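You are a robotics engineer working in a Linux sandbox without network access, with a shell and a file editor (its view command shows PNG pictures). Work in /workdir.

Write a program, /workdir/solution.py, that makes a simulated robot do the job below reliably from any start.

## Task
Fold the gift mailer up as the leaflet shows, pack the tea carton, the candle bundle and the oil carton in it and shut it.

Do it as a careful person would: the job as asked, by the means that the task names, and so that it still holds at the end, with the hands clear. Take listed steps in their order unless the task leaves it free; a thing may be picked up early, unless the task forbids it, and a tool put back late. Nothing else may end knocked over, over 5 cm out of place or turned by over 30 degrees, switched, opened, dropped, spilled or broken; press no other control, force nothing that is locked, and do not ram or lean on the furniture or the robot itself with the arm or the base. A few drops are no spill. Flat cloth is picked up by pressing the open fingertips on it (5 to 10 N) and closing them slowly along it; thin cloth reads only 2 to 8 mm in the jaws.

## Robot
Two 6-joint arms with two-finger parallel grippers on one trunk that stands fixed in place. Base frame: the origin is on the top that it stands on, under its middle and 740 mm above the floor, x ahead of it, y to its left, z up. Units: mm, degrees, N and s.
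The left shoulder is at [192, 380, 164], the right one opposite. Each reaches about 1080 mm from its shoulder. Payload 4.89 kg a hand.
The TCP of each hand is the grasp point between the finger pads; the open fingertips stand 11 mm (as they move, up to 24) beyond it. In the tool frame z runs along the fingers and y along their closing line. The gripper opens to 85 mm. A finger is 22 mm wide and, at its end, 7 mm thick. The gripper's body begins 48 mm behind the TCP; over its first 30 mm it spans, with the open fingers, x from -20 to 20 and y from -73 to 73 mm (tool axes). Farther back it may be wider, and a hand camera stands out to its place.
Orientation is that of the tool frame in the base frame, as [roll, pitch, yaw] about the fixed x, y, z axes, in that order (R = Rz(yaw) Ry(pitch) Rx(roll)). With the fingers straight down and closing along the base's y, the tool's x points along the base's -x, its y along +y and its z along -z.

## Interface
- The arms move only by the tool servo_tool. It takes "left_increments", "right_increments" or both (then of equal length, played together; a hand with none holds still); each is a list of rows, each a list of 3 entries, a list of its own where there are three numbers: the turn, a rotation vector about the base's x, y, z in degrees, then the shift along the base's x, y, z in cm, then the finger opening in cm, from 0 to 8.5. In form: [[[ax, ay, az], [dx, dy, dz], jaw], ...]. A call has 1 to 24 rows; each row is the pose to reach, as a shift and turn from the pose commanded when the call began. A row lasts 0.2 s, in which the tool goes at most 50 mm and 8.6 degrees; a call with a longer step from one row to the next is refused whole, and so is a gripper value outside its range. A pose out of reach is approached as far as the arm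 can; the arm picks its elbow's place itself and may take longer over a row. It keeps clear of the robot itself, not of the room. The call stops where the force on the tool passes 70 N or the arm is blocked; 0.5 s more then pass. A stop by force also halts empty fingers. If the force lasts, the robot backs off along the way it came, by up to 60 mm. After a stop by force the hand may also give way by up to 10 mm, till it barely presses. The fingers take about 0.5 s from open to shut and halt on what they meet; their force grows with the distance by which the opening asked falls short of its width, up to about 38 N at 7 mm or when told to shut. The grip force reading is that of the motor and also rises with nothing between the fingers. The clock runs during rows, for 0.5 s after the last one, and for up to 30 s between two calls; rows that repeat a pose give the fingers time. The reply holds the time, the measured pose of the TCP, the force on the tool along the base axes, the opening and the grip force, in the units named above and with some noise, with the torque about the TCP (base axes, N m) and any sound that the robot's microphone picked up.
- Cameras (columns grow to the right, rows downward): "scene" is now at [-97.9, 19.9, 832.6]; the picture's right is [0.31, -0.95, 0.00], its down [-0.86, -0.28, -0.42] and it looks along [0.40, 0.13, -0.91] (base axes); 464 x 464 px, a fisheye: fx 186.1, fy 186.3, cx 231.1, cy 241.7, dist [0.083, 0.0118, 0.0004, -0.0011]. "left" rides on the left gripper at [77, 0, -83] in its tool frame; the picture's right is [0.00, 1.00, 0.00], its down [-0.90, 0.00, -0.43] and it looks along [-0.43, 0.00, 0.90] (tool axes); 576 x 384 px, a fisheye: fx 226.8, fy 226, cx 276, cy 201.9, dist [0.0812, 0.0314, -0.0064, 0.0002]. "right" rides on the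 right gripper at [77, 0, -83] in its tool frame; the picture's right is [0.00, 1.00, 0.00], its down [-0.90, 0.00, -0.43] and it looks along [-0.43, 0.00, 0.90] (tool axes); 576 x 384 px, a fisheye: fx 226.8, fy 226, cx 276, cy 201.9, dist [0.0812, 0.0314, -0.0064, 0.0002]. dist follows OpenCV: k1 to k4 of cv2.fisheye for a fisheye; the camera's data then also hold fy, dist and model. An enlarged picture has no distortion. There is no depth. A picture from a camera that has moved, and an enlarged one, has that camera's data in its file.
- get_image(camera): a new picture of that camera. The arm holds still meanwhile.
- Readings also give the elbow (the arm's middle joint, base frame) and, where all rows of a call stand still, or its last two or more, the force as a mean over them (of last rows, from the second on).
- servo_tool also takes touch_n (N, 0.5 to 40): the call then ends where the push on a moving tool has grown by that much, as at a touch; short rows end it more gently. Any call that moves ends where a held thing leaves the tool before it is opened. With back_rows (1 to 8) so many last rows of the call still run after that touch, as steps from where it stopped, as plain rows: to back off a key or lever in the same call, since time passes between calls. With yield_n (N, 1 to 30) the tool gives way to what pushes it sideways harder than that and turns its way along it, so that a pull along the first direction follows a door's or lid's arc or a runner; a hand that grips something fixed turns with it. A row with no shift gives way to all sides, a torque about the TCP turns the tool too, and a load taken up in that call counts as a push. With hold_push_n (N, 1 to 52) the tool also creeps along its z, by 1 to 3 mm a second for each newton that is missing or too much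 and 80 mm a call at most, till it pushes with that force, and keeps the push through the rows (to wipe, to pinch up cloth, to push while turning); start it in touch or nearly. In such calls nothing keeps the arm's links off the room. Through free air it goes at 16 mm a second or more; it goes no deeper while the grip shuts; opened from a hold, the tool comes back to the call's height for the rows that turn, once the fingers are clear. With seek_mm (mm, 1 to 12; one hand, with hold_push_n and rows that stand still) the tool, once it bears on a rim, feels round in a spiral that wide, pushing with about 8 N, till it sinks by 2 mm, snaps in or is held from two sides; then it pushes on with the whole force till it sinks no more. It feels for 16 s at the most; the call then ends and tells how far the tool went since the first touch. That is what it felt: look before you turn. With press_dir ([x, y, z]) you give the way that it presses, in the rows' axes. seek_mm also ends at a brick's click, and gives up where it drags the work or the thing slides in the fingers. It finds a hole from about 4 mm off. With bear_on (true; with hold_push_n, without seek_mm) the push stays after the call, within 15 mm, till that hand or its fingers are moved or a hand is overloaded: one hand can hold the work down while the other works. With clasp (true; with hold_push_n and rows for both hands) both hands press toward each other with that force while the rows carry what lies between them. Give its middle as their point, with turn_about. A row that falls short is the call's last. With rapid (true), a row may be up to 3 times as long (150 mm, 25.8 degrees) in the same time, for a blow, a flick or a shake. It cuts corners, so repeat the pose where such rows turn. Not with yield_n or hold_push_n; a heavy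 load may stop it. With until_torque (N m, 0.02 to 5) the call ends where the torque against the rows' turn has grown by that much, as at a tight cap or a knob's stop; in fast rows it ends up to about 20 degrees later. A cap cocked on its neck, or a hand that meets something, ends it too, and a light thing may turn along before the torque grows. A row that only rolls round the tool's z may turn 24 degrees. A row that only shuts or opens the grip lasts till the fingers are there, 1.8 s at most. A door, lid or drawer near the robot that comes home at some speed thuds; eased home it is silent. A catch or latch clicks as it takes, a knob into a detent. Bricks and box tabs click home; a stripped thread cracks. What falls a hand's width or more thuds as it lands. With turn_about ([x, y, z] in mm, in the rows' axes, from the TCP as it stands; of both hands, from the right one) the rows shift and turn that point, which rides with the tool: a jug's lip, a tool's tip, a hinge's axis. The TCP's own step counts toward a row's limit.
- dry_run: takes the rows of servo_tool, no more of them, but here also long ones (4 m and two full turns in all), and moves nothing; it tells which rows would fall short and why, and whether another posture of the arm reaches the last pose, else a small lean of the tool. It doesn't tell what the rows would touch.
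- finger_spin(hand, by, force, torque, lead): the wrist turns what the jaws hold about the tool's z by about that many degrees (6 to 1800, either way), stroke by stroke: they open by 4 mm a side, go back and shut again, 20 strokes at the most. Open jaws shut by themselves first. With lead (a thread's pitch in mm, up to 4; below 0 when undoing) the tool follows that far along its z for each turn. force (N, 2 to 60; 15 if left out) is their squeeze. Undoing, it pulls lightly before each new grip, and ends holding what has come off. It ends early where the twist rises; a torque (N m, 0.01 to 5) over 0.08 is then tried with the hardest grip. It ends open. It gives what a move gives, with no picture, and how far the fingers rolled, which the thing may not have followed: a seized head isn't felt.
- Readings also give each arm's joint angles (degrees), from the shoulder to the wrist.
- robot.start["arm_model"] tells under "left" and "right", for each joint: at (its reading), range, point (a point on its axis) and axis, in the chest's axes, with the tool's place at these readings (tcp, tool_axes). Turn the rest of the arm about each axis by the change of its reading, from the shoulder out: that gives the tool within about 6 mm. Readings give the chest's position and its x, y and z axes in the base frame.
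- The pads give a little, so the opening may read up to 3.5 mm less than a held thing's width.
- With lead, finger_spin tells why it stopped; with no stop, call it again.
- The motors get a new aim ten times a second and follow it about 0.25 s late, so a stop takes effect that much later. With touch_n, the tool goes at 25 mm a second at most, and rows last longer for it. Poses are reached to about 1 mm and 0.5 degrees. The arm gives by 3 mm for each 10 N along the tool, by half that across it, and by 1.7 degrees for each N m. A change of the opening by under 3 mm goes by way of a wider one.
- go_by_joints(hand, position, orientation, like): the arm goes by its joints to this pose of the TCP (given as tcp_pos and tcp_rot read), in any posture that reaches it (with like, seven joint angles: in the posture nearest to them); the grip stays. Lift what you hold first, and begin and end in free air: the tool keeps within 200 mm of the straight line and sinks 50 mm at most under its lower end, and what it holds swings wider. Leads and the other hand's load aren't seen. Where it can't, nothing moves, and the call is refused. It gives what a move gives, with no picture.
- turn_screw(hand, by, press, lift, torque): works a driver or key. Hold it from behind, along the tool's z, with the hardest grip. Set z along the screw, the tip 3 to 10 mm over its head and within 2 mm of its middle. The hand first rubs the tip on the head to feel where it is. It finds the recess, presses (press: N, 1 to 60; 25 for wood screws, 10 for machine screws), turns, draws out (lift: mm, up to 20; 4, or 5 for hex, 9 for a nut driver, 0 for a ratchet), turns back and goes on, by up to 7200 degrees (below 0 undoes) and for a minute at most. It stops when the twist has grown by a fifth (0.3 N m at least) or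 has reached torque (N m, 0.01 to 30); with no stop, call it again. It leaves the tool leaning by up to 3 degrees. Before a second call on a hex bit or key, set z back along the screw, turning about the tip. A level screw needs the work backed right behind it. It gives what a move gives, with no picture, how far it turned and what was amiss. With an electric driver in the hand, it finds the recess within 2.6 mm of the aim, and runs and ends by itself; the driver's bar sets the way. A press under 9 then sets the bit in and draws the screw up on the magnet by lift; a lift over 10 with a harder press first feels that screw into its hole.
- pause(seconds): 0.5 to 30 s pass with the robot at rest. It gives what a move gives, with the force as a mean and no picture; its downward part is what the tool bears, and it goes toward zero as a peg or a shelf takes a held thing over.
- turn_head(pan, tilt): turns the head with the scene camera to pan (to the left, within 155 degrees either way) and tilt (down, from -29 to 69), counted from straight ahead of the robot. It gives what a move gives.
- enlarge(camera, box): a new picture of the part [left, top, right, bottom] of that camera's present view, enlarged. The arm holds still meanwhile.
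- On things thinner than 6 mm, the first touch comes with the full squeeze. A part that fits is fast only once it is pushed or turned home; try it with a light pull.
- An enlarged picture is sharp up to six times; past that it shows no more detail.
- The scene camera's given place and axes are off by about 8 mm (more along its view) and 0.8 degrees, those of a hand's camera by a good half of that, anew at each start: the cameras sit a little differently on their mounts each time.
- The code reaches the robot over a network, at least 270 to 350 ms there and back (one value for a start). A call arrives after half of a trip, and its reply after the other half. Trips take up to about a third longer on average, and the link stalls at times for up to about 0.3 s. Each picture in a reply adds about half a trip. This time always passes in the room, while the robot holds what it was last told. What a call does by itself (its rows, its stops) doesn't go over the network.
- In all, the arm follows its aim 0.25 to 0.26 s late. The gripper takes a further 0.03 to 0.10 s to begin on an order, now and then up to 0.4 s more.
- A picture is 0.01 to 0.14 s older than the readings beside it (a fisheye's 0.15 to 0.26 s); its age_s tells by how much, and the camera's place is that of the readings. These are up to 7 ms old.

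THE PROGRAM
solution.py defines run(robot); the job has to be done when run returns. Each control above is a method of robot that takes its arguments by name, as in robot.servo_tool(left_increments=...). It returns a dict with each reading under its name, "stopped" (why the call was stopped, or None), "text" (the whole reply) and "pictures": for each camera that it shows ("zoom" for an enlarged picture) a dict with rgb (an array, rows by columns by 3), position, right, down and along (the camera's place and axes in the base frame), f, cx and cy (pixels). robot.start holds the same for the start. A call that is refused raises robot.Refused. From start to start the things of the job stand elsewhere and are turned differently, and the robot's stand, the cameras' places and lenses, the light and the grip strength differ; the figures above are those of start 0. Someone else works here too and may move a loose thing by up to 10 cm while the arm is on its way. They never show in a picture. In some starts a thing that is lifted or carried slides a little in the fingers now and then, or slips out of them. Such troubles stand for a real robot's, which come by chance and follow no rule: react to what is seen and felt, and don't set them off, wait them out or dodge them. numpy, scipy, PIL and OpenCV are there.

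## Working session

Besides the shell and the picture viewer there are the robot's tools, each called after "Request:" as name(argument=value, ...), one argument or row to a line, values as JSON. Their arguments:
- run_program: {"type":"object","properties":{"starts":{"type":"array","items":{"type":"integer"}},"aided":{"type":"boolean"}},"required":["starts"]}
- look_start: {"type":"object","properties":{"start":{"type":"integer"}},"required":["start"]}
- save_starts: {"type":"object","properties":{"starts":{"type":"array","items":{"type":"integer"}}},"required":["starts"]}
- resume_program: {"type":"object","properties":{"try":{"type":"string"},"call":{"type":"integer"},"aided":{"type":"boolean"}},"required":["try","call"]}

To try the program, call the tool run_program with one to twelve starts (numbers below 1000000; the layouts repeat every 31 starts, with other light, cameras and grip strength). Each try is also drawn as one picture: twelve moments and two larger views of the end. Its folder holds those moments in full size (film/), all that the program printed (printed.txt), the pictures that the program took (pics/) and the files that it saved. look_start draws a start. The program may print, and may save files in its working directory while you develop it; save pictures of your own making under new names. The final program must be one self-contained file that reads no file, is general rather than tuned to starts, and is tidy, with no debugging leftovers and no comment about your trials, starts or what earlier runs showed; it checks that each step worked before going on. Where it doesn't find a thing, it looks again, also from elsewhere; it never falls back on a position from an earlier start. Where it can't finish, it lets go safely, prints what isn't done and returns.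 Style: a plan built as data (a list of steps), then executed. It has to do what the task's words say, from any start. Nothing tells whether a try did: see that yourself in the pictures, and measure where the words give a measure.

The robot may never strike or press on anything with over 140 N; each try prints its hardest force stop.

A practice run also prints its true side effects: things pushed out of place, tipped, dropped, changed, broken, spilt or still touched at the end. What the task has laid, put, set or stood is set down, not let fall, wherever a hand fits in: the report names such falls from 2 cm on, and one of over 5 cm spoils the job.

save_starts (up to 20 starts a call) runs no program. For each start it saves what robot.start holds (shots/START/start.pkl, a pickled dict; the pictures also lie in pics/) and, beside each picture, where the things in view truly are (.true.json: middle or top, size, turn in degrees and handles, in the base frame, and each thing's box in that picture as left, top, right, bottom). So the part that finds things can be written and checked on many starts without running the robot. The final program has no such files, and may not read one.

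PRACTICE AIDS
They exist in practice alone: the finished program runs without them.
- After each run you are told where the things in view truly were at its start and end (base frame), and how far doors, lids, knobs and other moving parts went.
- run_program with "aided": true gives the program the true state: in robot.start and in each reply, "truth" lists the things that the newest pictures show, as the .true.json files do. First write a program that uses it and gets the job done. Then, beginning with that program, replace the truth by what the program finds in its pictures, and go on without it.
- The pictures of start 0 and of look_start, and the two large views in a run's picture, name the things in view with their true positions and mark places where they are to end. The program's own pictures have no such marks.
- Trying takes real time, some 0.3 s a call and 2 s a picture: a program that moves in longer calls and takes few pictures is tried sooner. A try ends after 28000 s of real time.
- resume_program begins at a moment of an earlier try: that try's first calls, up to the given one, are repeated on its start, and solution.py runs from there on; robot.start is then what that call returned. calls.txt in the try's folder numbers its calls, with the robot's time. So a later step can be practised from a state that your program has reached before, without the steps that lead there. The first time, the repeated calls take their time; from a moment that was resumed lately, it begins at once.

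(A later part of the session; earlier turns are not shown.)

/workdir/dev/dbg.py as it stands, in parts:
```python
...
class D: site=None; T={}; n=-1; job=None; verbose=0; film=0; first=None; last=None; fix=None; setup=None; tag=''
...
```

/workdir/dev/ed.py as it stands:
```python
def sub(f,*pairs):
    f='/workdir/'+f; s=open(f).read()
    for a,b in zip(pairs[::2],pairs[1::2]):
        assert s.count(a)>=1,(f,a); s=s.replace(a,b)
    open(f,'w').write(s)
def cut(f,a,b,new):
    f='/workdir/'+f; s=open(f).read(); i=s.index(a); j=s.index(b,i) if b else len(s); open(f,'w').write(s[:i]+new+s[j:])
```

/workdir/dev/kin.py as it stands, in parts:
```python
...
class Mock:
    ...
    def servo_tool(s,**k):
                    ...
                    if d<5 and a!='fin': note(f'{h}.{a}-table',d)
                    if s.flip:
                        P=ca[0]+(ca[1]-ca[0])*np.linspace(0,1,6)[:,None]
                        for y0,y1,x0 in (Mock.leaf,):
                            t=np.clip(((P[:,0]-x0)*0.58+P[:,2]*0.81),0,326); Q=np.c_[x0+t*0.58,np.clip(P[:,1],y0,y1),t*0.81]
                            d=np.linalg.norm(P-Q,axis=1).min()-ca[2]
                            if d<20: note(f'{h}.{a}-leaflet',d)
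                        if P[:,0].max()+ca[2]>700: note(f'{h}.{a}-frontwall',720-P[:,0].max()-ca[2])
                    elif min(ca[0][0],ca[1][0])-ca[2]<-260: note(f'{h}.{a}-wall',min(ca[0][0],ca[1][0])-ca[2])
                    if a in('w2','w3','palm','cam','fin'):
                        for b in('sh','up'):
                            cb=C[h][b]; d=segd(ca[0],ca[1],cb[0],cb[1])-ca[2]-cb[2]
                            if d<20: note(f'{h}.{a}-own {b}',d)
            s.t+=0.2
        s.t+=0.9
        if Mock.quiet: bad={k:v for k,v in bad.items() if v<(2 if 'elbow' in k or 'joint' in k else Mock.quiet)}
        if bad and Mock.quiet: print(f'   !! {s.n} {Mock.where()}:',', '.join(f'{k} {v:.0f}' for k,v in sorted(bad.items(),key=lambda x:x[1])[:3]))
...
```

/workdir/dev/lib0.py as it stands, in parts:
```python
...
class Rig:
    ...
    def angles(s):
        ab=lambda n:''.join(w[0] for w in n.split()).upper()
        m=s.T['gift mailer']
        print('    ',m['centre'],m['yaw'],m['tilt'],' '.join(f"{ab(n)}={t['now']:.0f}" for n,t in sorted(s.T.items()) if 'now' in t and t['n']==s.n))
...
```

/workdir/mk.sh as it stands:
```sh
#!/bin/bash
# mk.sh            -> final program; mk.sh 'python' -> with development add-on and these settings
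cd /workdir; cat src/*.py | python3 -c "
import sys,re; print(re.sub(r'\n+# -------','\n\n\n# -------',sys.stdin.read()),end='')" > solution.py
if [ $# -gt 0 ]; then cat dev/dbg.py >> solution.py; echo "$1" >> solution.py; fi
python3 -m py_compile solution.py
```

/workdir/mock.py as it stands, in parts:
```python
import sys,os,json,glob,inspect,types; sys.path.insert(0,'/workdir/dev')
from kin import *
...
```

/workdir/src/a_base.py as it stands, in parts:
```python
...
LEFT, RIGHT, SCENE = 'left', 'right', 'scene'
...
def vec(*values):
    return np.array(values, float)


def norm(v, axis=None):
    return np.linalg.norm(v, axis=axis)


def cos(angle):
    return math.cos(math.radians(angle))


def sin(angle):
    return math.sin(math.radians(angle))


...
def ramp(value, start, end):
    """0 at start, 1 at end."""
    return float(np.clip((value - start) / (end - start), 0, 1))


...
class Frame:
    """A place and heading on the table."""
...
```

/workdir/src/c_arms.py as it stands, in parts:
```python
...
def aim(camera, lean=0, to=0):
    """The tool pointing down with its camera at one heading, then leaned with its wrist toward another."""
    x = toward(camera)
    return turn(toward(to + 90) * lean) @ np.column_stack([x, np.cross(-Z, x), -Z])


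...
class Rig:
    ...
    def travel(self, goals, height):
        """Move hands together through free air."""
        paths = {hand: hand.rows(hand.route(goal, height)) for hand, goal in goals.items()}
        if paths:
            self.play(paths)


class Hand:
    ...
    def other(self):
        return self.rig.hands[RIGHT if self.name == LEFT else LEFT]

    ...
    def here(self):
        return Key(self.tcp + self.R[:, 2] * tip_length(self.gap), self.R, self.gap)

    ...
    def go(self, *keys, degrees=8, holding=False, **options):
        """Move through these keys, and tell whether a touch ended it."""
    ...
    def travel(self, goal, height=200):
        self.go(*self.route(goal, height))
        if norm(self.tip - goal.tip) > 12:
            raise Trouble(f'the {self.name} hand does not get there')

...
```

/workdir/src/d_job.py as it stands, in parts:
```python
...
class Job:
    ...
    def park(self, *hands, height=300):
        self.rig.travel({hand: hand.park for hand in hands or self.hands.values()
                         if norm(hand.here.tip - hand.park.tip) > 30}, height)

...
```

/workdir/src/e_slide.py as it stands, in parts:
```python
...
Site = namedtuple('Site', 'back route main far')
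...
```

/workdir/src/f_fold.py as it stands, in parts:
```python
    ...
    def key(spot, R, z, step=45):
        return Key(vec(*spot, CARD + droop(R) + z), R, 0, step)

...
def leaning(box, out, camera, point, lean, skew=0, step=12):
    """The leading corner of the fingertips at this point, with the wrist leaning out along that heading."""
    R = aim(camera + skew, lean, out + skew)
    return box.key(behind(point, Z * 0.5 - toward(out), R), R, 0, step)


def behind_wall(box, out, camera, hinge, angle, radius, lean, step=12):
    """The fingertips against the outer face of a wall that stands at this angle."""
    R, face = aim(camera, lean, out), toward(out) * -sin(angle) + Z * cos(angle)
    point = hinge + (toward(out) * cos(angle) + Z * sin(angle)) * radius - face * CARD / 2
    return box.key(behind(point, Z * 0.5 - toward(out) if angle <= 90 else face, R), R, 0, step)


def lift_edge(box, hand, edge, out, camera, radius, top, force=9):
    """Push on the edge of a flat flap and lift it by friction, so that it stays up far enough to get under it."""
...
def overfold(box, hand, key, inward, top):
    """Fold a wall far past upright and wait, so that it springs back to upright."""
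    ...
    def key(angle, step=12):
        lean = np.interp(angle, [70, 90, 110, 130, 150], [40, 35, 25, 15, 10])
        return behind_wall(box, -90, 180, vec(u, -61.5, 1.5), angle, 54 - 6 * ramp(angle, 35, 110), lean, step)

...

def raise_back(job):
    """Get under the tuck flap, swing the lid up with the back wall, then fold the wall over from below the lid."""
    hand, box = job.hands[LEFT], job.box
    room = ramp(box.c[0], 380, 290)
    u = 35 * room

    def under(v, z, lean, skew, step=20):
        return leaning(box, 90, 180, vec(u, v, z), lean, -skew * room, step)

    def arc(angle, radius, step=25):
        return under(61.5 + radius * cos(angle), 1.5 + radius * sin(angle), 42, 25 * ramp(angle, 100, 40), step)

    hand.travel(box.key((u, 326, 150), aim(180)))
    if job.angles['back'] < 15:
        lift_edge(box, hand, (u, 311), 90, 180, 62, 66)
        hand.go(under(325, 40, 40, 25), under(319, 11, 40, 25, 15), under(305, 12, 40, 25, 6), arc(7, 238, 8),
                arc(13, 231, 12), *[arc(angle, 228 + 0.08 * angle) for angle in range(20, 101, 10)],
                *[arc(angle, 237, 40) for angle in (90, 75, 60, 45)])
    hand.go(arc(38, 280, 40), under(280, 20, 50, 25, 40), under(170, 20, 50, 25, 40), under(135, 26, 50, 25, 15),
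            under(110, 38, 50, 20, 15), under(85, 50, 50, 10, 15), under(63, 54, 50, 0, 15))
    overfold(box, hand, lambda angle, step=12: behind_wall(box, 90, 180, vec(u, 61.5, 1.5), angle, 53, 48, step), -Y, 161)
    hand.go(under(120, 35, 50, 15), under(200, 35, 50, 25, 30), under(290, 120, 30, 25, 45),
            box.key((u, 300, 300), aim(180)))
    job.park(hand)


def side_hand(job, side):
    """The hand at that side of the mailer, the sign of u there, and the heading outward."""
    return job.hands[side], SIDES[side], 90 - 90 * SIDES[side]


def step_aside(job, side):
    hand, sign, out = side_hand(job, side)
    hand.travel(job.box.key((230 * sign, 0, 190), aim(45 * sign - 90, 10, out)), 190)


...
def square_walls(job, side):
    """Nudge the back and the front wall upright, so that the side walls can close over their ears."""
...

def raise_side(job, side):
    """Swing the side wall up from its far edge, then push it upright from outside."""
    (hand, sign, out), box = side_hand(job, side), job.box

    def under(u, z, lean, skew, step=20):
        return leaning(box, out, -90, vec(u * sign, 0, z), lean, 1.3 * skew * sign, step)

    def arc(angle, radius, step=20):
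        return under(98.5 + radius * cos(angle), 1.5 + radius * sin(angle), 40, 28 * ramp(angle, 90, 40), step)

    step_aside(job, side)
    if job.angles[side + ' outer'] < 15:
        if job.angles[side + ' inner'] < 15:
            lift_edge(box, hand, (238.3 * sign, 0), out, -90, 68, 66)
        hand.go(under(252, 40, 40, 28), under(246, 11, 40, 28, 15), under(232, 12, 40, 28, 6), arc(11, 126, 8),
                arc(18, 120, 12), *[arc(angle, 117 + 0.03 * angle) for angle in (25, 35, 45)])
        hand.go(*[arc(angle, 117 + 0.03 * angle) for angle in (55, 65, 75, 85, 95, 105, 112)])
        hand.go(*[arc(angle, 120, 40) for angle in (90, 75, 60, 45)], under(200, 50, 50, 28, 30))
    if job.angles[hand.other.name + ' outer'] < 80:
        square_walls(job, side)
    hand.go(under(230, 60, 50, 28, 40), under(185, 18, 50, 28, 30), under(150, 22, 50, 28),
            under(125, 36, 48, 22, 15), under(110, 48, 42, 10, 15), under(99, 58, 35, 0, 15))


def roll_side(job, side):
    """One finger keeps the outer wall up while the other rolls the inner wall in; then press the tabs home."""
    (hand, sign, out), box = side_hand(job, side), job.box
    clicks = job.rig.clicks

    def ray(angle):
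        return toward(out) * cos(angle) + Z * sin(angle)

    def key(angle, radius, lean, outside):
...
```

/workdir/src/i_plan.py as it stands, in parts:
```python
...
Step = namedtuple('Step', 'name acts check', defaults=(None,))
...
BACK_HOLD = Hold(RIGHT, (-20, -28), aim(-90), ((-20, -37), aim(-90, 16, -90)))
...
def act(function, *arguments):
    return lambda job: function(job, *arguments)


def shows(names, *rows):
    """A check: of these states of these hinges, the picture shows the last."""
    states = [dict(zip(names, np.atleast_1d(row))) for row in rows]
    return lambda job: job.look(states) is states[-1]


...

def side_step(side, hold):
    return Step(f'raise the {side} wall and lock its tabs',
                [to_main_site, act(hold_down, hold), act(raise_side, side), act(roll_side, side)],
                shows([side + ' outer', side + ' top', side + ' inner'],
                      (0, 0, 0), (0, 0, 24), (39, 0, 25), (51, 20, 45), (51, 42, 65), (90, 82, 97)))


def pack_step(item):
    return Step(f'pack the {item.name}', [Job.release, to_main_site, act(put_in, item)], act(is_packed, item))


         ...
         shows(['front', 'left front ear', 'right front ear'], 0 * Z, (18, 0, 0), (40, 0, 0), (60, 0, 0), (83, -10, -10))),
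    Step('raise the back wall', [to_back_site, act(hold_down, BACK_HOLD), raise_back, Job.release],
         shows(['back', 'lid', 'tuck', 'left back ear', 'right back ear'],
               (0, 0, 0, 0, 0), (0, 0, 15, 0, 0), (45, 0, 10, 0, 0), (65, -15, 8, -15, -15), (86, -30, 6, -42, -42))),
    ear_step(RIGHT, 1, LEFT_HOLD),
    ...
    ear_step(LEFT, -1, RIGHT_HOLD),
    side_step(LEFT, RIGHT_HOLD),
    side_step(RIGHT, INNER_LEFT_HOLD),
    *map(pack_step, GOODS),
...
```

View /workdir/runs/071_start27/film.png

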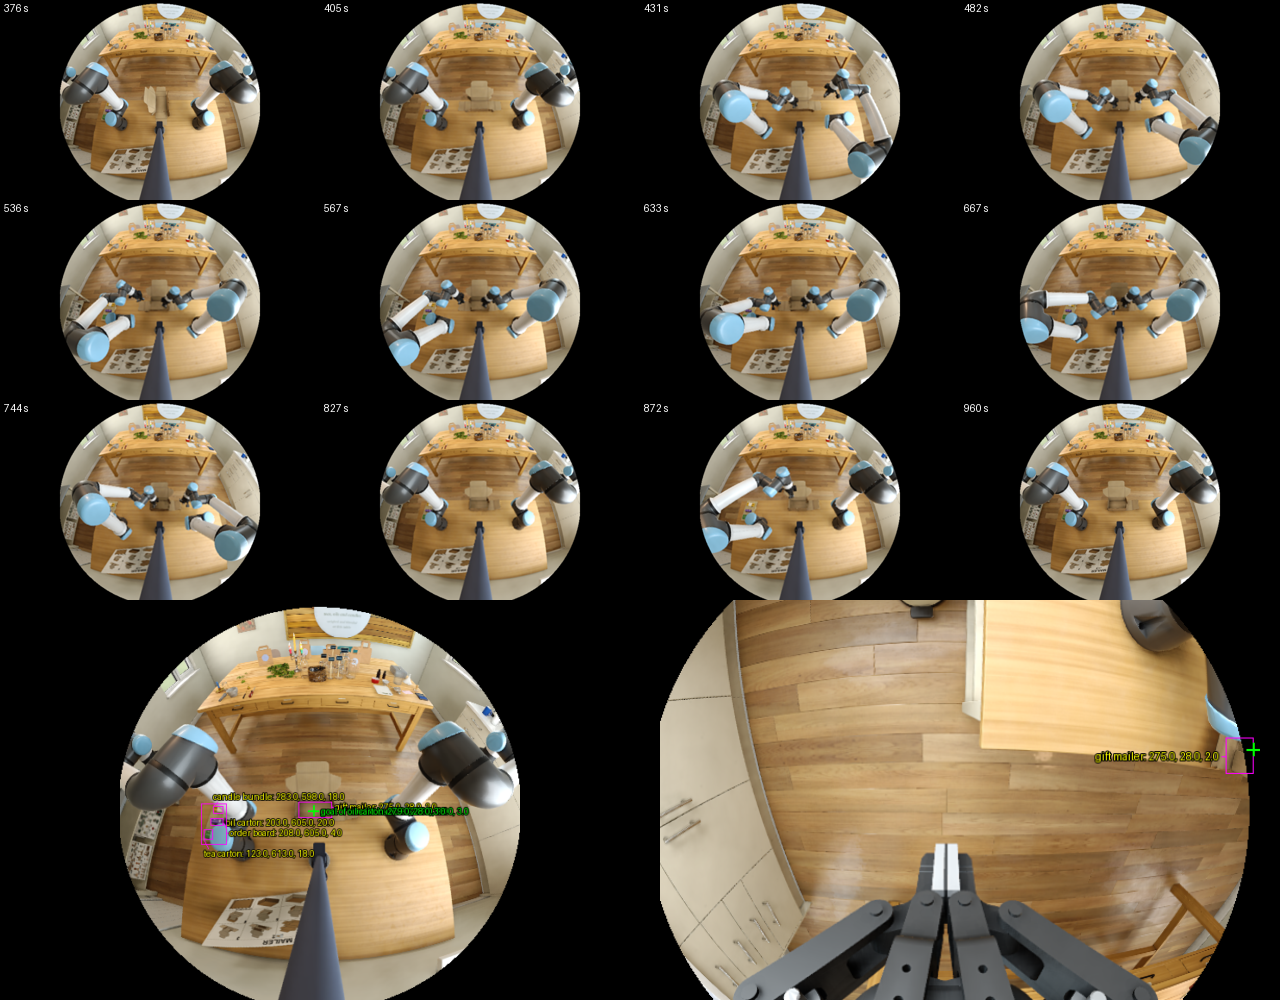

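```bash
cd /workdir; cat > dev/s27.py <<'E'
D.fix=[[3.19,-0.65,14.21,-0.08,-0.21,0.41],[1.2,-3.6,1.7,0.1,0,0],[1.9,-2.3,1.4,0.1,0,0]]
D.site=Site(Frame(280, -15, 0), [], Frame(272, 0, -90), 315)
E
cat >> dev/dbg.py <<'E'
def stage(level,holder=None):
    def su(job):
        a=job.angles; a.update(dict.fromkeys(a,0))
        if level>=1: a.update({'front':83,'left front ear':-10,'right front ear':-10})
        if level>=2: a.update({'left back ear':-42,'right back ear':-42,'back':86,'lid':-30,'tuck':6})
        if level>=3: a.update({n:82 for n in a if 'ear' in n})
        for k,s in enumerate((LEFT,RIGHT)):
            if level>=4+k: a.update({s+' outer':90,s+' top':82,s+' inner':97})
            if level>=7-k: a[s+' wing']=89
        if holder: job.holder=job.hands[holder.hand],holder
    D.setup=su
E
./mk.sh "$(cat dev/s27.py)
D.first='raise the left'; D.last='raise the right'; D.verbose=2; TRIES=2; stage(3,RIGHT_HOLD)"
```

```text
(no output)
```

Request:
resume_program(
  try="071_start27",
  call=219,
  aided=true,
)

```text
start 27: the program ran to its end; ended at 775 s after 75 calls; force stops 1, the hardest at 70 N; side effects: none; picture: runs/072_start27/film.png
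truly, at the start (base frame, mm): gift mailer middle [200.0, 227.0, 2.0], turned 113.0 degrees; tea carton middle [123.0, 613.0, 18.0], turned 87.0 degrees; gift mailer inside top [197.0, 225.0, 3.0], turned 113.0 degrees; candle bundle middle [283.0, 598.0, 18.0], turned 82.0 degrees; oil carton middle [203.0, 605.0, 20.0], turned 87.0 degrees; gift mailer left front ear middle [335.0, 151.0, 2.0], turned to -0.0 degrees (shut 90.0, open 0.0); gift mailer left inner wall middle [281.0, 37.0, 2.0], turned to 0.0 degrees (shut 90.0, open 0.0); gift mailer left wall top middle [267.0, 71.0, 2.0], turned to 0.0 degrees (shut 90.0, open 0.0); gift mailer left outer wall middle [252.0, 105.0, 2.0], turned to 0.0 degrees (shut 90.0, open 0.0); order board middle [208.0, 605.0, 4.0], turned 85.0 degrees; gift mailer front wall middle [288.0, 264.0, 2.0], turned to 0.0 degrees (shut 90.0, open 0.0); gift mailer left back ear middle [162.0, 77.0, 2.0], turned to 0.0 degrees (shut 90.0, open 0.0)
truly, at the end (base frame, mm): gift mailer middle [275.0, 12.0, 2.0], turned -89.0 degrees; tea carton middle [123.0, 613.0, 18.0], turned 87.0 degrees; gift mailer inside top [279.0, 12.0, 3.0], turned -89.0 degrees; candle bundle middle [283.0, 598.0, 18.0], turned 82.0 degrees; oil carton middle [203.0, 605.0, 20.0], turned 87.0 degrees; order board middle [208.0, 605.0, 4.0], turned 85.0 degrees
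truly, parts that move: gift mailer left front ear turns from 90 (shut) to 0 (open) degrees: -0 at the start, -14.5 to 152.6 on the way, 89.5 at the end; gift mailer left inner wall turns from 90 (shut) to 0 (open) degrees: 0 at the start, 0 to 108.6 on the way, 95.9 at the end; gift mailer left wall top turns from 90 (shut) to 0 (open) degrees: 0 at the start, -0.9 to 98.4 on the way, 83.5 at the end; gift mailer left outer wall turns from 90 (shut) to 0 (open) degrees: 0 at the start, 0 to 90.4 on the way, 89.6 at the end; gift mailer front wall turns from 90 (shut) to 0 (open) degrees: 0 at the start, 0 to 92.2 on the way, 88.5 at the end; gift mailer left back ear turns from 90 (shut) to 0 (open) degrees: 0 at the start, -40.3 to 149.1 on the way, 89.6 at the end; gift mailer lid turns from 90 (shut) to 0 (open) degrees: -31.8 at the start, -35.4 to -24.4 on the way, -30.4 at the end; gift mailer back wall turns from 90 (shut) to 0 (open) degrees: 88.3 at the start, 73.1 to 92.2 on the way, 83.9 at the end
It did not work to raise the right wall and lock its tabs.
Trouble while trying to raise the right wall and lock its tabs: stopped in row 4 (left hand): the force on the tool passed its limit at 70 N (the readings are from after the stop).
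Not done: raise the right wall and lock its tabs.
```

```bash
cd /workdir; cut -c1-130 runs/072_start27/log.txt | sed 's/  */ /g'
```

```text
[1] t=571 ok resume 
 [2] L:-233,-1,190 F(1,-0,1) g0 R:31,0,6 F(2,-3,40) g0 | 273,-1,y-90 B73 F81 LBE69 LFE90 L-35 RBE69 RFE90
 [3] L:-254,-1,25 F(-0,1,-0) g0 R:31,0,6 F(3,-2,39) g0 | 273,-1,y-90 
 [4] L:-254,1,9 F(-1,-0,0) g0 R:31,0,6 F(3,-3,40) g0 | 273,-1,y-90 
 [5] L:-254,1,1 F(0,0,0) g0 R:31,0,6 F(1,-3,39) g0 | 273,-1,y-90 
 [6] L:-254,1,-0 F(-0,-2,4) g0 R:31,0,6 F(1,-2,38) g0 | 273,-1,y-90 
 [7] L:-245,2,0 F(-10,2,4) g0 R:31,0,6 F(2,-4,40) g0 | 273,-1,y-90 
 [8] L:-212,1,59 F(-4,-1,4) g0 R:31,0,6 F(2,-2,39) g0 | 273,-1,y-90 LI46 LT14
 [9] L:-203,2,63 F(-3,-1,3) g0 R:31,0,6 F(3,-3,39) g0 | 273,-1,y-90 LI55
 [10] L:-258,-0,43 F(-0,1,-0) g0 R:31,0,6 F(2,-1,39) g0 | 273,-1,y-90 LI24 LT-1
 [11] L:-195,-5,81 F(-1,1,-0) g0 R:31,0,6 F(2,-2,39) g0 | 273,-1,y-90 LI45 LO20 LT9
 [12] L:-59,1,109 F(-1,1,1) g0 R:31,1,6 F(2,-2,38) g0 | 273,-1,y-90 LBE88 LI48 LO86
 [13] L:-207,-7,46 F(1,-0,0) g0 R:31,1,6 F(2,-3,39) g0 | 273,-1,y-90 LI25 LO40 LT1
 [14] L:-66,73,37 F(0,1,-1) g0 R:31,1,6 F(2,-2,38) g0 | 273,-1,y-90 B92 L-24
 [15] L:-61,-98,48 F(-1,-0,-0) g0 R:31,1,6 F(3,-3,40) g0 | 273,-1,y-90 L-28
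 [16] L:-61,-71,50 F(0,-8,-0) g0 R:31,1,6 F(2,-2,39) g0 | 274,-1,y-90 F92
 [17] L:-232,-1,142 F(0,-1,0) g0 R:31,1,6 F(2,-2,39) g0 | 274,-1,y-90 F88
 [18] L:-105,-0,53 F(-2,0,-2) g0 R:31,1,6 F(2,-1,39) g0 | 274,-1,y-90 LO90
 [19] L:-87,-0,62 F(0,-0,4) g34 R:31,1,6 F(2,-2,38) g0 | 274,-1,y-90 LI50 LT51
 [20] L:-88,0,30 F(-2,1,5) g23 R:31,1,6 F(2,-1,39) g0 | 274,-1,y-90 B90 LI61 LT98
 [21] L:-88,20,25 F(4,-1,3) g26 R:31,1,6 F(1,-1,38) g0 | 274,-1,y-90 LI64
 [22] L:-95,20,26 F(-3,0,7) g9 R:30,1,6 F(1,-1,38) g0 | 274,-1,y-90 LI109 LT72
 [23] L:-96,21,24 F(-2,0,2) g10 R:30,1,6 F(2,-1,38) g0 | 274,-1,y-90 LI102 LT78
 [24] heard click, click
 [24] L:-95,20,12 F(-8,-1,16) g9 R:30,1,6 F(1,-1,38) g0 | 274,-1,y-90 LI97 LT83
 [25] L:-96,19,96 F(0,0,0) g30 R:30,1,6 F(2,-2,38) g0 | 274,-1,y-90 
 [26] L:-229,1,191 F(-0,0,0) g0 R:30,1,6 F(1,-2,39) g0 | 274,-1,y-90 
 [27] look1 err [-0.2, 0.9, 0.0] [90, 82, 97] | 274,-1,y-90 
[27] t=644 ok raise the left wall and lock its tabs 
 [28] L:-228,1,191 F(-1,0,-0) g0 R:32,-1,111 F(0,-1,-0) g0 | 273,-2,y-90 T12
 [29] L:-228,1,191 F(-0,1,0) g0 R:660,99,277 F(1,-0,-0) g0 | 273,-2,y-90 
 [30] L:-228,1,191 F(0,-0,0) g0 R:789,77,300 F(0,-0,-1) g0 | 273,-2,y-90 
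 [31] L:-43,-1,147 F(0,-1,-0) g0 R:788,77,300 F(-0,-0,0) g0 | 273,-2,y-90 
 [33] L:-45,-1,88 F(-1,0,-0) g0 R:788,78,300 F(0,0,0) g0 | 273,-2,y-90 
 [34] L:-45,2,12 F(-1,-0,-1) g0 R:788,78,300 F(-1,-0,1) g0 | 273,-2,y-90 
 [35] L:-46,-1,8 F(0,1,0) g0 R:788,78,300 F(0,-1,0) g0 | 273,-2,y-90 
 [36] L:-45,-1,4 F(-5,-8,39) g0 R:788,78,301 F(0,0,-0) g0 | 273,-2,y-90 
 [38] L:-45,-1,4 F(-5,-6,38) g0 R:229,-2,188 F(1,0,-0) g0 | 273,-2,y-90 
 [39] L:-45,-0,4 F(-4,-6,40) g0 R:256,-2,24 F(-0,-0,0) g0 | 273,-2,y-90 
 [40] L:-45,-0,4 F(-5,-7,39) g0 R:254,-1,7 F(-0,0,0) g0 | 273,-2,y-90 
 [41] L:-45,-0,4 F(-4,-6,39) g0 R:253,1,2 F(-1,-0,-0) g0 | 273,-2,y-90 
 [42] L:-45,-0,4 F(-4,-6,39) g0 R:253,1,0 F(-1,0,3) g0 | 273,-2,y-90 
 [43] L:-45,-0,4 F(-4,-7,39) g0 R:245,1,0 F(11,-0,5) g0 | 273,-2,y-90 
 [44] L:-45,-0,4 F(-5,-6,39) g0 R:211,1,59 F(3,0,3) g0 | 273,-2,y-90 RI46 RT14
 [45] L:-45,-0,4 F(-4,-5,39) g0 R:204,1,63 F(4,-1,5) g0 | 273,-2,y-90 RI55
 [46] L:-45,-0,4 F(-4,-5,39) g0 R:260,0,45 F(-0,-1,-0) g0 | 273,-2,y-90 RI24 RT-1
 [47] L:-45,0,4 F(-5,-5,40) g0 R:193,-6,80 F(2,0,0) g0 | 274,-2,y-90 B86 RI49 RO18 RT11
 [48] L:-45,0,4 F(-5,-4,39) g0 R:58,1,107 F(0,0,1) g0 | 274,-2,y-90 RBE72
 [49] L:-45,0,4 F(-4,-5,38) g0 R:211,-8,44 F(0,0,0) g0 | 274,-2,y-90 RI24 RO5 RT-2
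 [50] L:-45,0,4 F(-3,-5,39) g0 R:104,1,54 F(1,1,0) g0 | 274,-2,y-90 
 [51] L:-45,0,4 F(-4,-4,39) g0 R:88,1,62 F(-0,0,1) g34 | 274,-2,y-90 
 [52] L:-45,0,4 F(-3,-3,37) g0 R:89,0,28 F(-1,0,0) g24 | 274,-2,y-90 
 [53] L:-45,1,4 F(-4,-3,39) g0 R:90,20,25 F(-0,0,-0) g24 | 274,-2,y-90 RBE65
 [54] L:-45,1,4 F(-4,-4,38) g0 R:95,20,26 F(1,1,-0) g3 | 274,-2,y-90 RBE69
 [55] L:-45,1,4 F(-4,-3,38) g0 R:95,19,26 F(-0,0,-1) g8 | 274,-2,y-90 
 [56] L:-45,1,4 F(-4,-3,38) g0 R:95,19,8 F(4,-2,20) g8 | 274,-2,y-90 
 [57] L:-45,1,4 F(-3,-2,38) g0 R:95,19,8 F(5,-0,29) g8 | 275,-2,y-90 RO2
 [58] L:-45,1,4 F(-3,-4,38) g0 R:95,19,8 F(5,-2,35) g9 | 275,-2,y-90 
 [59] L:-45,1,4 F(-3,-2,38) g0 R:95,20,14 F(0,-1,0) g2 | 275,-2,y-90 RO5
 [60] L:-45,1,4 F(-2,-2,40) g0 R:95,20,27 F(-1,-1,0) g8 | 275,-2,y-90 
 [61] L:-45,1,4 F(-3,-3,40) g0 R:95,20,8 F(2,-2,17) g8 | 275,-2,y-90 
 [62] L:-45,1,4 F(-2,-2,41) g0 R:95,20,8 F(4,-1,32) g9 | 275,-2,y-90 RO1
 [63] L:-45,1,4 F(-3,-3,40) g0 R:95,20,8 F(6,-3,46) g10 | 275,-2,y-90 
 [64] L:-45,1,4 F(-4,-2,39) g0 R:95,17,81 F(-0,0,0) g30 | 275,-2,y-90 RO5
 [65] L:-45,1,4 F(-3,-3,41) g0 R:227,4,192 F(0,-0,0) g0 | 275,-2,y-90 
 [66] look1 err [0.2, -0.1, 0.3] [0, 0, 24] | 275,-2,y-90 
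It did not work to raise the right wall and lock its tabs.
 [67] L:-46,-1,4 F(-3,-2,39) g0 R:232,3,191 F(0,-1,0) g0 | 275,-2,y-90 
 [68] L:-46,-1,4 F(-3,-2,40) g0 R:192,-8,80 F(1,0,-0) g0 | 275,-2,y-90 RI44 RO23 RT8
 [69] L:-46,-1,4 F(-3,-2,40) g0 R:59,-2,108 F(-1,0,-0) g0 | 275,-2,y-90 RO5
 [70] L:-46,-1,4 F(-1,-2,39) g0 R:211,-5,44 F(-0,0,0) g0 | 275,-2,y-90 RI24 RT-2
 [71] STOP stopped in row 4 (left hand): the force on the tool passed its limit at 70 N (the readings are from 
 [71] L:-47,-1,4 F(-1,1,5) g0 R:223,-4,38 F(1,-0,1) g0 touch | 275,12,y-89 RI22
Trouble while trying to raise the right wall and lock its tabs: stopped in row 4 (left hand): the force on the tool passed its lim
 [72] L:-47,-1,4 F(-1,-0,6) g0 R:249,15,191 F(1,1,0) g0 | 275,12,y-89 
 [73] L:-47,-1,4 F(-2,1,6) g0 R:789,66,300 F(1,0,-0) g0 | 275,12,y-89 
 [74] L:-53,0,189 F(0,0,0) g0 R:788,67,300 F(-0,0,-0) g0 | 275,12,y-89 
 [75] L:-790,79,304 F(-0,-0,0) g0 R:788,67,300 F(-0,-0,-0) g0 | 275,12,y-89 
[75] t=775 FAILED raise the right wall and lock its tabs 
Not done: raise the right wall and lock its tabs.
```

```bash
cd /workdir; cat > /tmp/e.py <<'E'
import sys; sys.path.insert(0,'/workdir/dev')
from ed import *
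cut('src/f_fold.py','def raise_back','def side_hand','''def under_lid(box, v, z, lean, skew, step=20):
    """The left fingertips behind the back wall; near the trunk the wrist has to lean outward too."""
    room = ramp(box.c[0], 380, 290)
    return leaning(box, 90, 180, vec(35 * room, v, z), lean, -skew * room, step)


def swing_lid(job):
    """Get under the tuck flap and swing the lid up with the back wall, which then stays half up."""
    hand, box = job.hands[LEFT], job.box
    under, u = partial(under_lid, box), 35 * ramp(box.c[0], 380, 290)

    def arc(angle, radius, step=25):
        return under(61.5 + radius * cos(angle), 1.5 + radius * sin(angle), 42, 25 * ramp(angle, 100, 40), step)

    hand.travel(box.key((u, 326, 150), aim(180)))
    if job.angles['tuck'] < 12:
        lift_edge(box, hand, (u, 311), 90, 180, 62, 66)
    hand.go(under(325, 40, 40, 25), under(319, 11, 40, 25, 15), under(305, 12, 40, 25, 6), arc(7, 238, 8),
            arc(13, 231, 12), *[arc(angle, 228 + 0.08 * angle) for angle in range(20, 101, 10)],
            *[arc(angle, 237, 40) for angle in (90, 75, 60, 45)], arc(38, 280, 40), under(320, 170, 42, 25, 40))


def raise_back(job):
    """Fold the back wall over from below the lid."""
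    hand, box = job.hands[LEFT], job.box
    under, hinge = partial(under_lid, box), vec(35 * ramp(box.c[0], 380, 290), 61.5, 1.5)
    hand.travel(under(320, 170, 42, 25, 45), 170)
    hand.go(under(280, 20, 50, 25, 40), under(170, 20, 50, 25, 40), under(135, 26, 50, 25, 15),
            under(110, 38, 50, 20, 15), under(85, 50, 50, 10, 15), under(63, 54, 50, 0, 15))
    overfold(box, hand, lambda angle, step=12: behind_wall(box, 90, 180, hinge, angle, 53, 48, step), -Y, 161)
    hand.go(under(120, 35, 50, 15), under(200, 35, 50, 25, 30), under(290, 120, 30, 25, 45),
            box.key((hinge[0], 300, 300), aim(180)))
    job.park(hand)


''')
cut('src/f_fold.py','def raise_side','def roll_side','''def under_side(job, side, u, z, lean, skew, step=20):
    _, sign, out = side_hand(job, side)
    return leaning(job.box, out, -90, vec(u * sign, 0, z), lean, skew * sign, step)


def swing_side(job, side):
    """Swing the side wall up from its far edge, so that it stays half up."""
    (hand, sign, out), under = side_hand(job, side), partial(under_side, job, side)

    def arc(angle, step=20):
        radius = np.interp(angle, [11, 18, 25, 45, 65], [126, 120, 116, 111, 108])
        return under(98.5 + radius * cos(angle), 1.5 + radius * sin(angle), 40, 36 * ramp(angle, 90, 40), step)

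    step_aside(job, side)
    if job.angles[side + ' inner'] < 15:
        lift_edge(job.box, hand, (238.3 * sign, 0), out, -90, 68, 66)
    hand.go(under(252, 40, 40, 36), under(246, 11, 40, 36, 15), under(232, 12, 40, 36, 6), arc(11, 8), arc(18, 12),
            *map(arc, range(25, 116, 10)), *[arc(angle, 40) for angle in (90, 75, 60)], under(215, 110, 40, 36, 30))
    step_aside(job, side)


def raise_side(job, side):
    """Push the half raised side wall upright from outside."""
    hand, under = job.hands[side], partial(under_side, job, side)
    step_aside(job, side)
    if job.angles[hand.other.name + ' outer'] < 80 or job.angles[side + ' top'] > 10:
        square_walls(job, side)
    hand.go(under(230, 60, 50, 36, 40), under(185, 18, 50, 36, 30), under(150, 22, 50, 36),
            under(125, 36, 48, 29, 15), under(110, 48, 42, 13, 15), under(99, 58, 35, 0, 15))


''')
cut('src/i_plan.py','def side_step','def pack_step','''def side_steps(side, hold):
    hinges, prepare = [side + ' outer', side + ' top', side + ' inner'], [to_main_site, act(hold_down, hold)]
    return [Step(f'swing the {side} wall up', [*prepare, act(swing_side, side)],
                 shows(hinges, (0, 0, 0), (3, 0, 24), (20, 0, 25), (41, 0, 25))),
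            Step(f'roll the {side} wall in and lock its tabs', [*prepare, act(raise_side, side), act(roll_side, side)],
                 shows(hinges, (41, 0, 25), (51, 20, 45), (51, 42, 65), (90, 82, 97)))]


''')
sub('src/i_plan.py',"    side_step(LEFT","    *side_steps(LEFT","    side_step(RIGHT","    *side_steps(RIGHT",
"    Step('raise the back wall',","""    Step('swing the lid up', [to_back_site, act(hold_down, BACK_HOLD), swing_lid],
         shows(['back', 'lid', 'tuck'], (0, 0, 0), (3, 0, 20), (22, 0, 15), (45, 3, 15))),
    Step('raise the back wall',""",
"(0, 0, 0, 0, 0), (0, 0, 15, 0, 0), (45, 0, 10, 0, 0), (65","(45, 3, 15, 0, 0), (65")
E
python3 /tmp/e.py; grep -h " B[0-9]" runs/06[0-7]*/log.txt runs/05*/log.txt 2>/dev/null | grep " T[0-9]" | head -12 | cut -c1-150; Q=12 python3 mock.py 5 | cut -c1-150
```

```text
push left (152-92j) 180 224.0
push left (205+56j) 270 160.0
   !! 104 fold_ear/step_aside/travel: right.up-wall -267, right.el-wall -267
   !! 105 fold_ear: right.up-wall -262, right.el-wall -262
   !! 109 fold_ear/step_aside/travel: right.up-wall -267, right.el-wall -267
   !! 110 fold_ear/step_aside/travel: right.up-wall -267, right.el-wall -267
   !! 116 fold_ear/step_aside/travel: right.up-wall -267, right.el-wall -267
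   !! 125 fold_ear/step_aside/travel: left.el-wall -267, left.up-wall -267
   !! 126 fold_ear: left.el-wall -262, left.up-wall -262
   !! 130 fold_ear/step_aside/travel: left.el-wall -267, left.up-wall -267
   !! 131 fold_ear/step_aside/travel: left.el-wall -267, left.up-wall -267
   !! 137 fold_ear/step_aside/travel: left.el-wall -267, left.up-wall -267
   !! 138 swing_side/step_aside/travel: left.el-wall -267, left.up-wall -267
   !! 139 swing_side/lift_edge: left.el-wall -262, left.up-wall -262
   !! 149 swing_side/step_aside/travel: left.el-wall -267, left.up-wall -267
   !! 150 raise_side/step_aside/travel: left.el-wall -267, left.up-wall -267
   !! 152 raise_side/square_walls: left.up-wall -272, left.el-wall -272, left.fo-wall -262
   !! 154 raise_side/square_walls: left.up-wall -272, left.el-wall -272, left.fo-wall -262
   !! 155 raise_side: left elbow 2
   !! 170 roll_side/step_aside/travel: left.el-wall -267, left.up-wall -267
   !! 179 swing_side/step_aside/travel: right.up-wall -267, right.el-wall -267
   !! 180 swing_side/lift_edge: right.up-wall -262, right.el-wall -262
   !! 190 swing_side/step_aside/travel: right.up-wall -267, right.el-wall -267
   !! 191 raise_side/step_aside/travel: right.up-wall -267, right.el-wall -267
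   !! 192 raise_side: right elbow 2
   !! 207 roll_side/step_aside/travel: right.up-wall -267, right.el-wall -267
   !! 222 put_in/step_aside/travel: left.el-wall -267, left.up-wall -267
   !! 235 put_in/step_aside/travel: left.el-wall -267, left.up-wall -267
   !! 242 put_in: left.el-wall -270, left.up-wall -270, left.fo-wall -260
   !! 248 put_in/step_aside/travel: left.el-wall -267, left.up-wall -267
   !! 249 fold_wing/step_aside/travel: right.up-wall -267, right.el-wall -267
   !! 258 fold_wing/step_aside/travel: right.up-wall -267, right.el-wall -267
   !! 260 fold_wing/step_aside/travel: left.el-wall -267, left.up-wall -267
   !! 261 fold_wing/step_aside/travel: left.el-wall -267, left.up-wall -267
   !! 270 fold_wing/step_aside/travel: left.el-wall -267, left.up-wall -267
   !! 272 fold_wing/step_aside/travel: right.up-wall -267, right.el-wall -267
   !! 292 shut_lid/step_aside/travel: right.up-wall -267, right.el-wall -267
The mailer is folded, packed and shut.
t 885
```

```bash
cd /workdir; cat > /tmp/e.py <<'E'
import sys; sys.path.insert(0,'/workdir/dev')
from ed import *
sub('src/f_fold.py',"""    hand.travel(job.box.key((230 * sign, 0, 190), aim(45 * sign - 90, 10, out)), 190)
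""","""    key = job.box.key((230 * sign, 0, 190), aim(45 * sign - 90, 10, out))
    if norm(hand.here.tip - key.tip) > 10:
        hand.travel(key, 190)
""")
sub('dev/kin.py','-ca[2]<-260','-ca[2]<-280')
E
python3 /tmp/e.py; ./mk.sh "pass"
```

```text
(no output)
```

Request:
run_program(
  starts=[27,17,0,9],
  aided=true,
)

```text
start 27: the program ran to its end; ended at 1024 s after 386 calls; force stops 0; side effects: none; picture: runs/073_start27/film.png
truly, at the start (base frame, mm): gift mailer middle [200.0, 227.0, 2.0], turned 113.0 degrees; tea carton middle [123.0, 613.0, 18.0], turned 87.0 degrees; gift mailer inside top [197.0, 225.0, 3.0], turned 113.0 degrees; candle bundle middle [283.0, 598.0, 18.0], turned 82.0 degrees; oil carton middle [203.0, 605.0, 20.0], turned 87.0 degrees; gift mailer left front ear middle [335.0, 151.0, 2.0], turned to -0.0 degrees (shut 90.0, open 0.0); gift mailer left inner wall middle [281.0, 37.0, 2.0], turned to 0.0 degrees (shut 90.0, open 0.0); gift mailer left wall top middle [267.0, 71.0, 2.0], turned to 0.0 degrees (shut 90.0, open 0.0); gift mailer left outer wall middle [252.0, 105.0, 2.0], turned to 0.0 degrees (shut 90.0, open 0.0); order board middle [208.0, 605.0, 4.0], turned 85.0 degrees; gift mailer front wall middle [288.0, 264.0, 2.0], turned to 0.0 degrees (shut 90.0, open 0.0); gift mailer left back ear middle [162.0, 77.0, 2.0], turned to 0.0 degrees (shut 90.0, open 0.0)
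truly, at the end (base frame, mm): gift mailer middle [266.0, -3.0, 2.0], turned -90.0 degrees; oil carton middle [271.0, -67.0, 15.0], turned -1.0 degrees; order board middle [208.0, 605.0, 4.0], turned 85.0 degrees
truly, parts that move: gift mailer left front ear turns from 90 (shut) to 0 (open) degrees: -0 at the start, -32.7 to 150.6 on the way, 89.5 at the end; gift mailer left inner wall turns from 90 (shut) to 0 (open) degrees: 0 at the start, 0 to 108.8 on the way, 97 at the end; gift mailer left wall top turns from 90 (shut) to 0 (open) degrees: 0 at the start, -0.8 to 98.7 on the way, 82.3 at the end; gift mailer left outer wall turns from 90 (shut) to 0 (open) degrees: 0 at the start, 0 to 90.4 on the way, 89.6 at the end; gift mailer front wall turns from 90 (shut) to 0 (open) degrees: 0 at the start, 0 to 148.2 on the way, 84.3 at the end; gift mailer left back ear turns from 90 (shut) to 0 (open) degrees: 0 at the start, -73.9 to 150.3 on the way, 89.6 at the end; gift mailer back wall turns from 90 (shut) to 0 (open) degrees: -0 at the start, -0 to 159.8 on the way, 91.1 at the end; gift mailer right front ear turns from 90 (shut) to 0 (open) degrees: -0 at the start, -32.7 to 151 on the way, 89.5 at the end
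It did not work to swing the lid up.
It did not work to swing the left wall up.
It did not work to swing the left wall up.
The mailer is folded, packed and shut.

start 17: the program ran to its end; ended at 1061 s after 416 calls; force stops 0; side effects: none; picture: runs/073_start17/film.png
truly, at the start (base frame, mm): gift mailer middle [300.0, 289.0, 2.0], turned 76.0 degrees; tea carton middle [173.0, 595.0, 18.0], turned -152.0 degrees; gift mailer inside top [296.0, 290.0, 3.0], turned 76.0 degrees; candle bundle middle [102.0, 738.0, 18.0], turned -157.0 degrees; oil carton middle [138.0, 666.0, 20.0], turned -152.0 degrees; order board middle [135.0, 671.0, 4.0], turned -154.0 degrees; gift mailer left front ear middle [361.0, 147.0, 2.0], turned to -0.0 degrees (shut 90.0, open 0.0); gift mailer right inner wall middle [351.0, 489.0, 2.0], turned to 0.0 degrees (shut 90.0, open 0.0); gift mailer left inner wall middle [249.0, 89.0, 2.0], turned to 0.0 degrees (shut 90.0, open 0.0); gift mailer left wall top middle [258.0, 125.0, 2.0], turned to 0.0 degrees (shut 90.0, open 0.0); gift mailer left outer wall middle [267.0, 161.0, 2.0], turned to 0.0 degrees (shut 90.0, open 0.0); gift mailer right wall top middle [342.0, 454.0, 2.0], turned to 0.0 degrees (shut 90.0, open 0.0); gift mailer front wall middle [392.0, 266.0, 2.0], turned to 0.0 degrees (shut 90.0, open 0.0); gift mailer right back ear middle [239.0, 431.0, 2.0], turned to 0.0 degrees (shut 90.0, open 0.0); gift mailer right outer wall middle [333.0, 418.0, 2.0], turned to 0.0 degrees (shut 90.0, open 0.0); gift mailer right lid wing middle [144.0, 445.0, 2.0], turned to 0.0 degrees (shut 90.0, open 0.0)
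truly, at the end (base frame, mm): gift mailer middle [302.0, -2.0, 2.0], turned -93.0 degrees; gift mailer inside top [306.0, -2.0, 3.0], turned -93.0 degrees; oil carton middle [310.0, -62.0, 15.0], turned 176.0 degrees; order board middle [135.0, 671.0, 4.0], turned -154.0 degrees
truly, parts that move: gift mailer left front ear turns from 90 (shut) to 0 (open) degrees: -0 at the start, -27.9 to 150.3 on the way, 89.5 at the end; gift mailer right inner wall turns from 90 (shut) to 0 (open) degrees: 0 at the start, 0 to 109.7 on the way, 99.3 at the end; gift mailer left inner wall turns from 90 (shut) to 0 (open) degrees: 0 at the start, 0 to 109.3 on the way, 95 at the end; gift mailer left wall top turns from 90 (shut) to 0 (open) degrees: 0 at the start, -0.9 to 98.3 on the way, 84.4 at the end; gift mailer left outer wall turns from 90 (shut) to 0 (open) degrees: 0 at the start, 0 to 90.4 on the way, 89.6 at the end; gift mailer right wall top turns from 90 (shut) to 0 (open) degrees: 0 at the start, -0.8 to 84.2 on the way, 80 at the end; gift mailer front wall turns from 90 (shut) to 0 (open) degrees: 0 at the start, 0 to 147.1 on the way, 84.1 at the end; gift mailer right back ear turns from 90 (shut) to 0 (open) degrees: 0 at the start, -74.6 to 155.5 on the way, 89.6 at the end
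Trouble while trying to pack the tea carton: the tea carton did not go in.
Trouble while trying to pack the tea carton: the left hand does not get there.
Trouble while trying to pack the tea carton: the left hand does not get there.
It did not work to fold the right wing in.
The mailer is folded, packed and shut.

start 0: the program ran to its end; ended at 1050 s after 400 calls; force stops 1, the hardest at 70 N; side effects: none; picture: runs/073_start0/film.png
truly, at the start (base frame, mm): gift mailer middle [206.0, 221.0, 2.0], turned 106.0 degrees; tea carton middle [333.0, 618.0, 18.0], turned -91.0 degrees; gift mailer inside top [202.0, 220.0, 3.0], turned 106.0 degrees; candle bundle middle [173.0, 625.0, 18.0], turned -96.0 degrees; oil carton middle [253.0, 622.0, 20.0], turned -91.0 degrees; order board middle [248.0, 622.0, 4.0], turned -93.0 degrees; gift mailer left front ear middle [330.0, 128.0, 2.0], turned to -0.0 degrees (shut 90.0, open 0.0); gift mailer left inner wall middle [262.0, 22.0, 2.0], turned to 0.0 degrees (shut 90.0, open 0.0); gift mailer left wall top middle [252.0, 57.0, 2.0], turned to 0.0 degrees (shut 90.0, open 0.0); gift mailer left outer wall middle [242.0, 93.0, 2.0], turned to 0.0 degrees (shut 90.0, open 0.0); gift mailer front wall middle [297.0, 247.0, 2.0], turned to 0.0 degrees (shut 90.0, open 0.0)
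truly, at the end (base frame, mm): gift mailer middle [302.0, -2.0, 2.0], turned -91.0 degrees; gift mailer inside top [306.0, -2.0, 3.0], turned -91.0 degrees; oil carton middle [305.0, -63.0, 15.0], turned 179.0 degrees; order board middle [248.0, 622.0, 4.0], turned -93.0 degrees
truly, parts that move: gift mailer left front ear turns from 90 (shut) to 0 (open) degrees: -0 at the start, -34.2 to 152.8 on the way, 89.5 at the end; gift mailer left inner wall turns from 90 (shut) to 0 (open) degrees: 0 at the start, 0 to 108.6 on the way, 98.5 at the end; gift mailer left wall top turns from 90 (shut) to 0 (open) degrees: 0 at the start, -0.9 to 98.6 on the way, 80.9 at the end; gift mailer left outer wall turns from 90 (shut) to 0 (open) degrees: 0 at the start, 0 to 90.4 on the way, 89.7 at the end; gift mailer front wall turns from 90 (shut) to 0 (open) degrees: 0 at the start, 0 to 148.6 on the way, 83.9 at the end; gift mailer left back ear turns from 90 (shut) to 0 (open) degrees: 0 at the start, -73.7 to 149.2 on the way, 89.6 at the end; gift mailer back wall turns from 90 (shut) to 0 (open) degrees: -0 at the start, -0 to 159.8 on the way, 91.1 at the end; gift mailer right front ear turns from 90 (shut) to 0 (open) degrees: -0 at the start, -34.2 to 151.8 on the way, 89.5 at the end
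Trouble while trying to raise the front wall: stopped in row 3 (left hand): the force on the tool passed its limit at 70 N (the readings are from after the stop).
It did not work to fold the right wing in.
It did not work to fold the right wing in.
It did not work to fold the right wing in.
The mailer is folded, packed and shut.

start 9: the program ran to its end; ended at 969 s after 376 calls; force stops 0; side effects: none; picture: runs/073_start9/film.png
truly, at the start (base frame, mm): gift mailer middle [332.0, 233.0, 2.0], turned 114.0 degrees; tea carton middle [236.0, 669.0, 18.0], turned 79.0 degrees; gift mailer inside top [328.0, 232.0, 3.0], turned 114.0 degrees; candle bundle middle [392.0, 634.0, 18.0], turned 74.0 degrees; oil carton middle [314.0, 652.0, 20.0], turned 79.0 degrees; gift mailer left inner wall middle [416.0, 45.0, 2.0], turned to 0.0 degrees (shut 90.0, open 0.0); gift mailer left wall top middle [401.0, 78.0, 2.0], turned to 0.0 degrees (shut 90.0, open 0.0); gift mailer left outer wall middle [386.0, 112.0, 2.0], turned to 0.0 degrees (shut 90.0, open 0.0); gift mailer left front ear middle [468.0, 160.0, 2.0], turned to -0.0 degrees (shut 90.0, open 0.0); gift mailer left back ear middle [296.0, 83.0, 2.0], turned to 0.0 degrees (shut 90.0, open 0.0); gift mailer front wall middle [418.0, 272.0, 2.0], turned to 0.0 degrees (shut 90.0, open 0.0); gift mailer left lid wing middle [204.0, 53.0, 2.0], turned to 0.0 degrees (shut 90.0, open 0.0); gift mailer back wall middle [244.0, 194.0, 2.0], turned to -0.0 degrees (shut 90.0, open 0.0); order board middle [319.0, 651.0, 4.0], turned 77.0 degrees; gift mailer lid middle [159.0, 155.0, 2.0], turned to 0.0 degrees (shut 90.0, open 0.0)
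truly, at the end (base frame, mm): gift mailer middle [308.0, -1.0, 2.0], turned -90.0 degrees; gift mailer inside top [312.0, -1.0, 3.0], turned -90.0 degrees; oil carton middle [309.0, -63.0, 15.0], turned -1.0 degrees; order board middle [319.0, 651.0, 4.0], turned 77.0 degrees
truly, parts that move: gift mailer left inner wall turns from 90 (shut) to 0 (open) degrees: 0 at the start, 0 to 108.8 on the way, 98.4 at the end; gift mailer left wall top turns from 90 (shut) to 0 (open) degrees: 0 at the start, -0.8 to 97.9 on the way, 80.9 at the end; gift mailer left outer wall turns from 90 (shut) to 0 (open) degrees: 0 at the start, 0 to 90.4 on the way, 89.7 at the end; gift mailer left front ear turns from 90 (shut) to 0 (open) degrees: -0 at the start, -27.9 to 153.2 on the way, 89.6 at the end; gift mailer left back ear turns from 90 (shut) to 0 (open) degrees: 0 at the start, -75.4 to 148.5 on the way, 89.6 at the end; gift mailer front wall turns from 90 (shut) to 0 (open) degrees: 0 at the start, 0 to 147.1 on the way, 83.9 at the end; gift mailer left lid wing turns from 90 (shut) to 0 (open) degrees: 0 at the start, 0 to 153.4 on the way, 89.8 at the end; gift mailer back wall turns from 90 (shut) to 0 (open) degrees: -0 at the start, -0 to 160.3 on the way, 91.1 at the end
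It did not work to swing the left wall up.
The mailer is folded, packed and shut.
```

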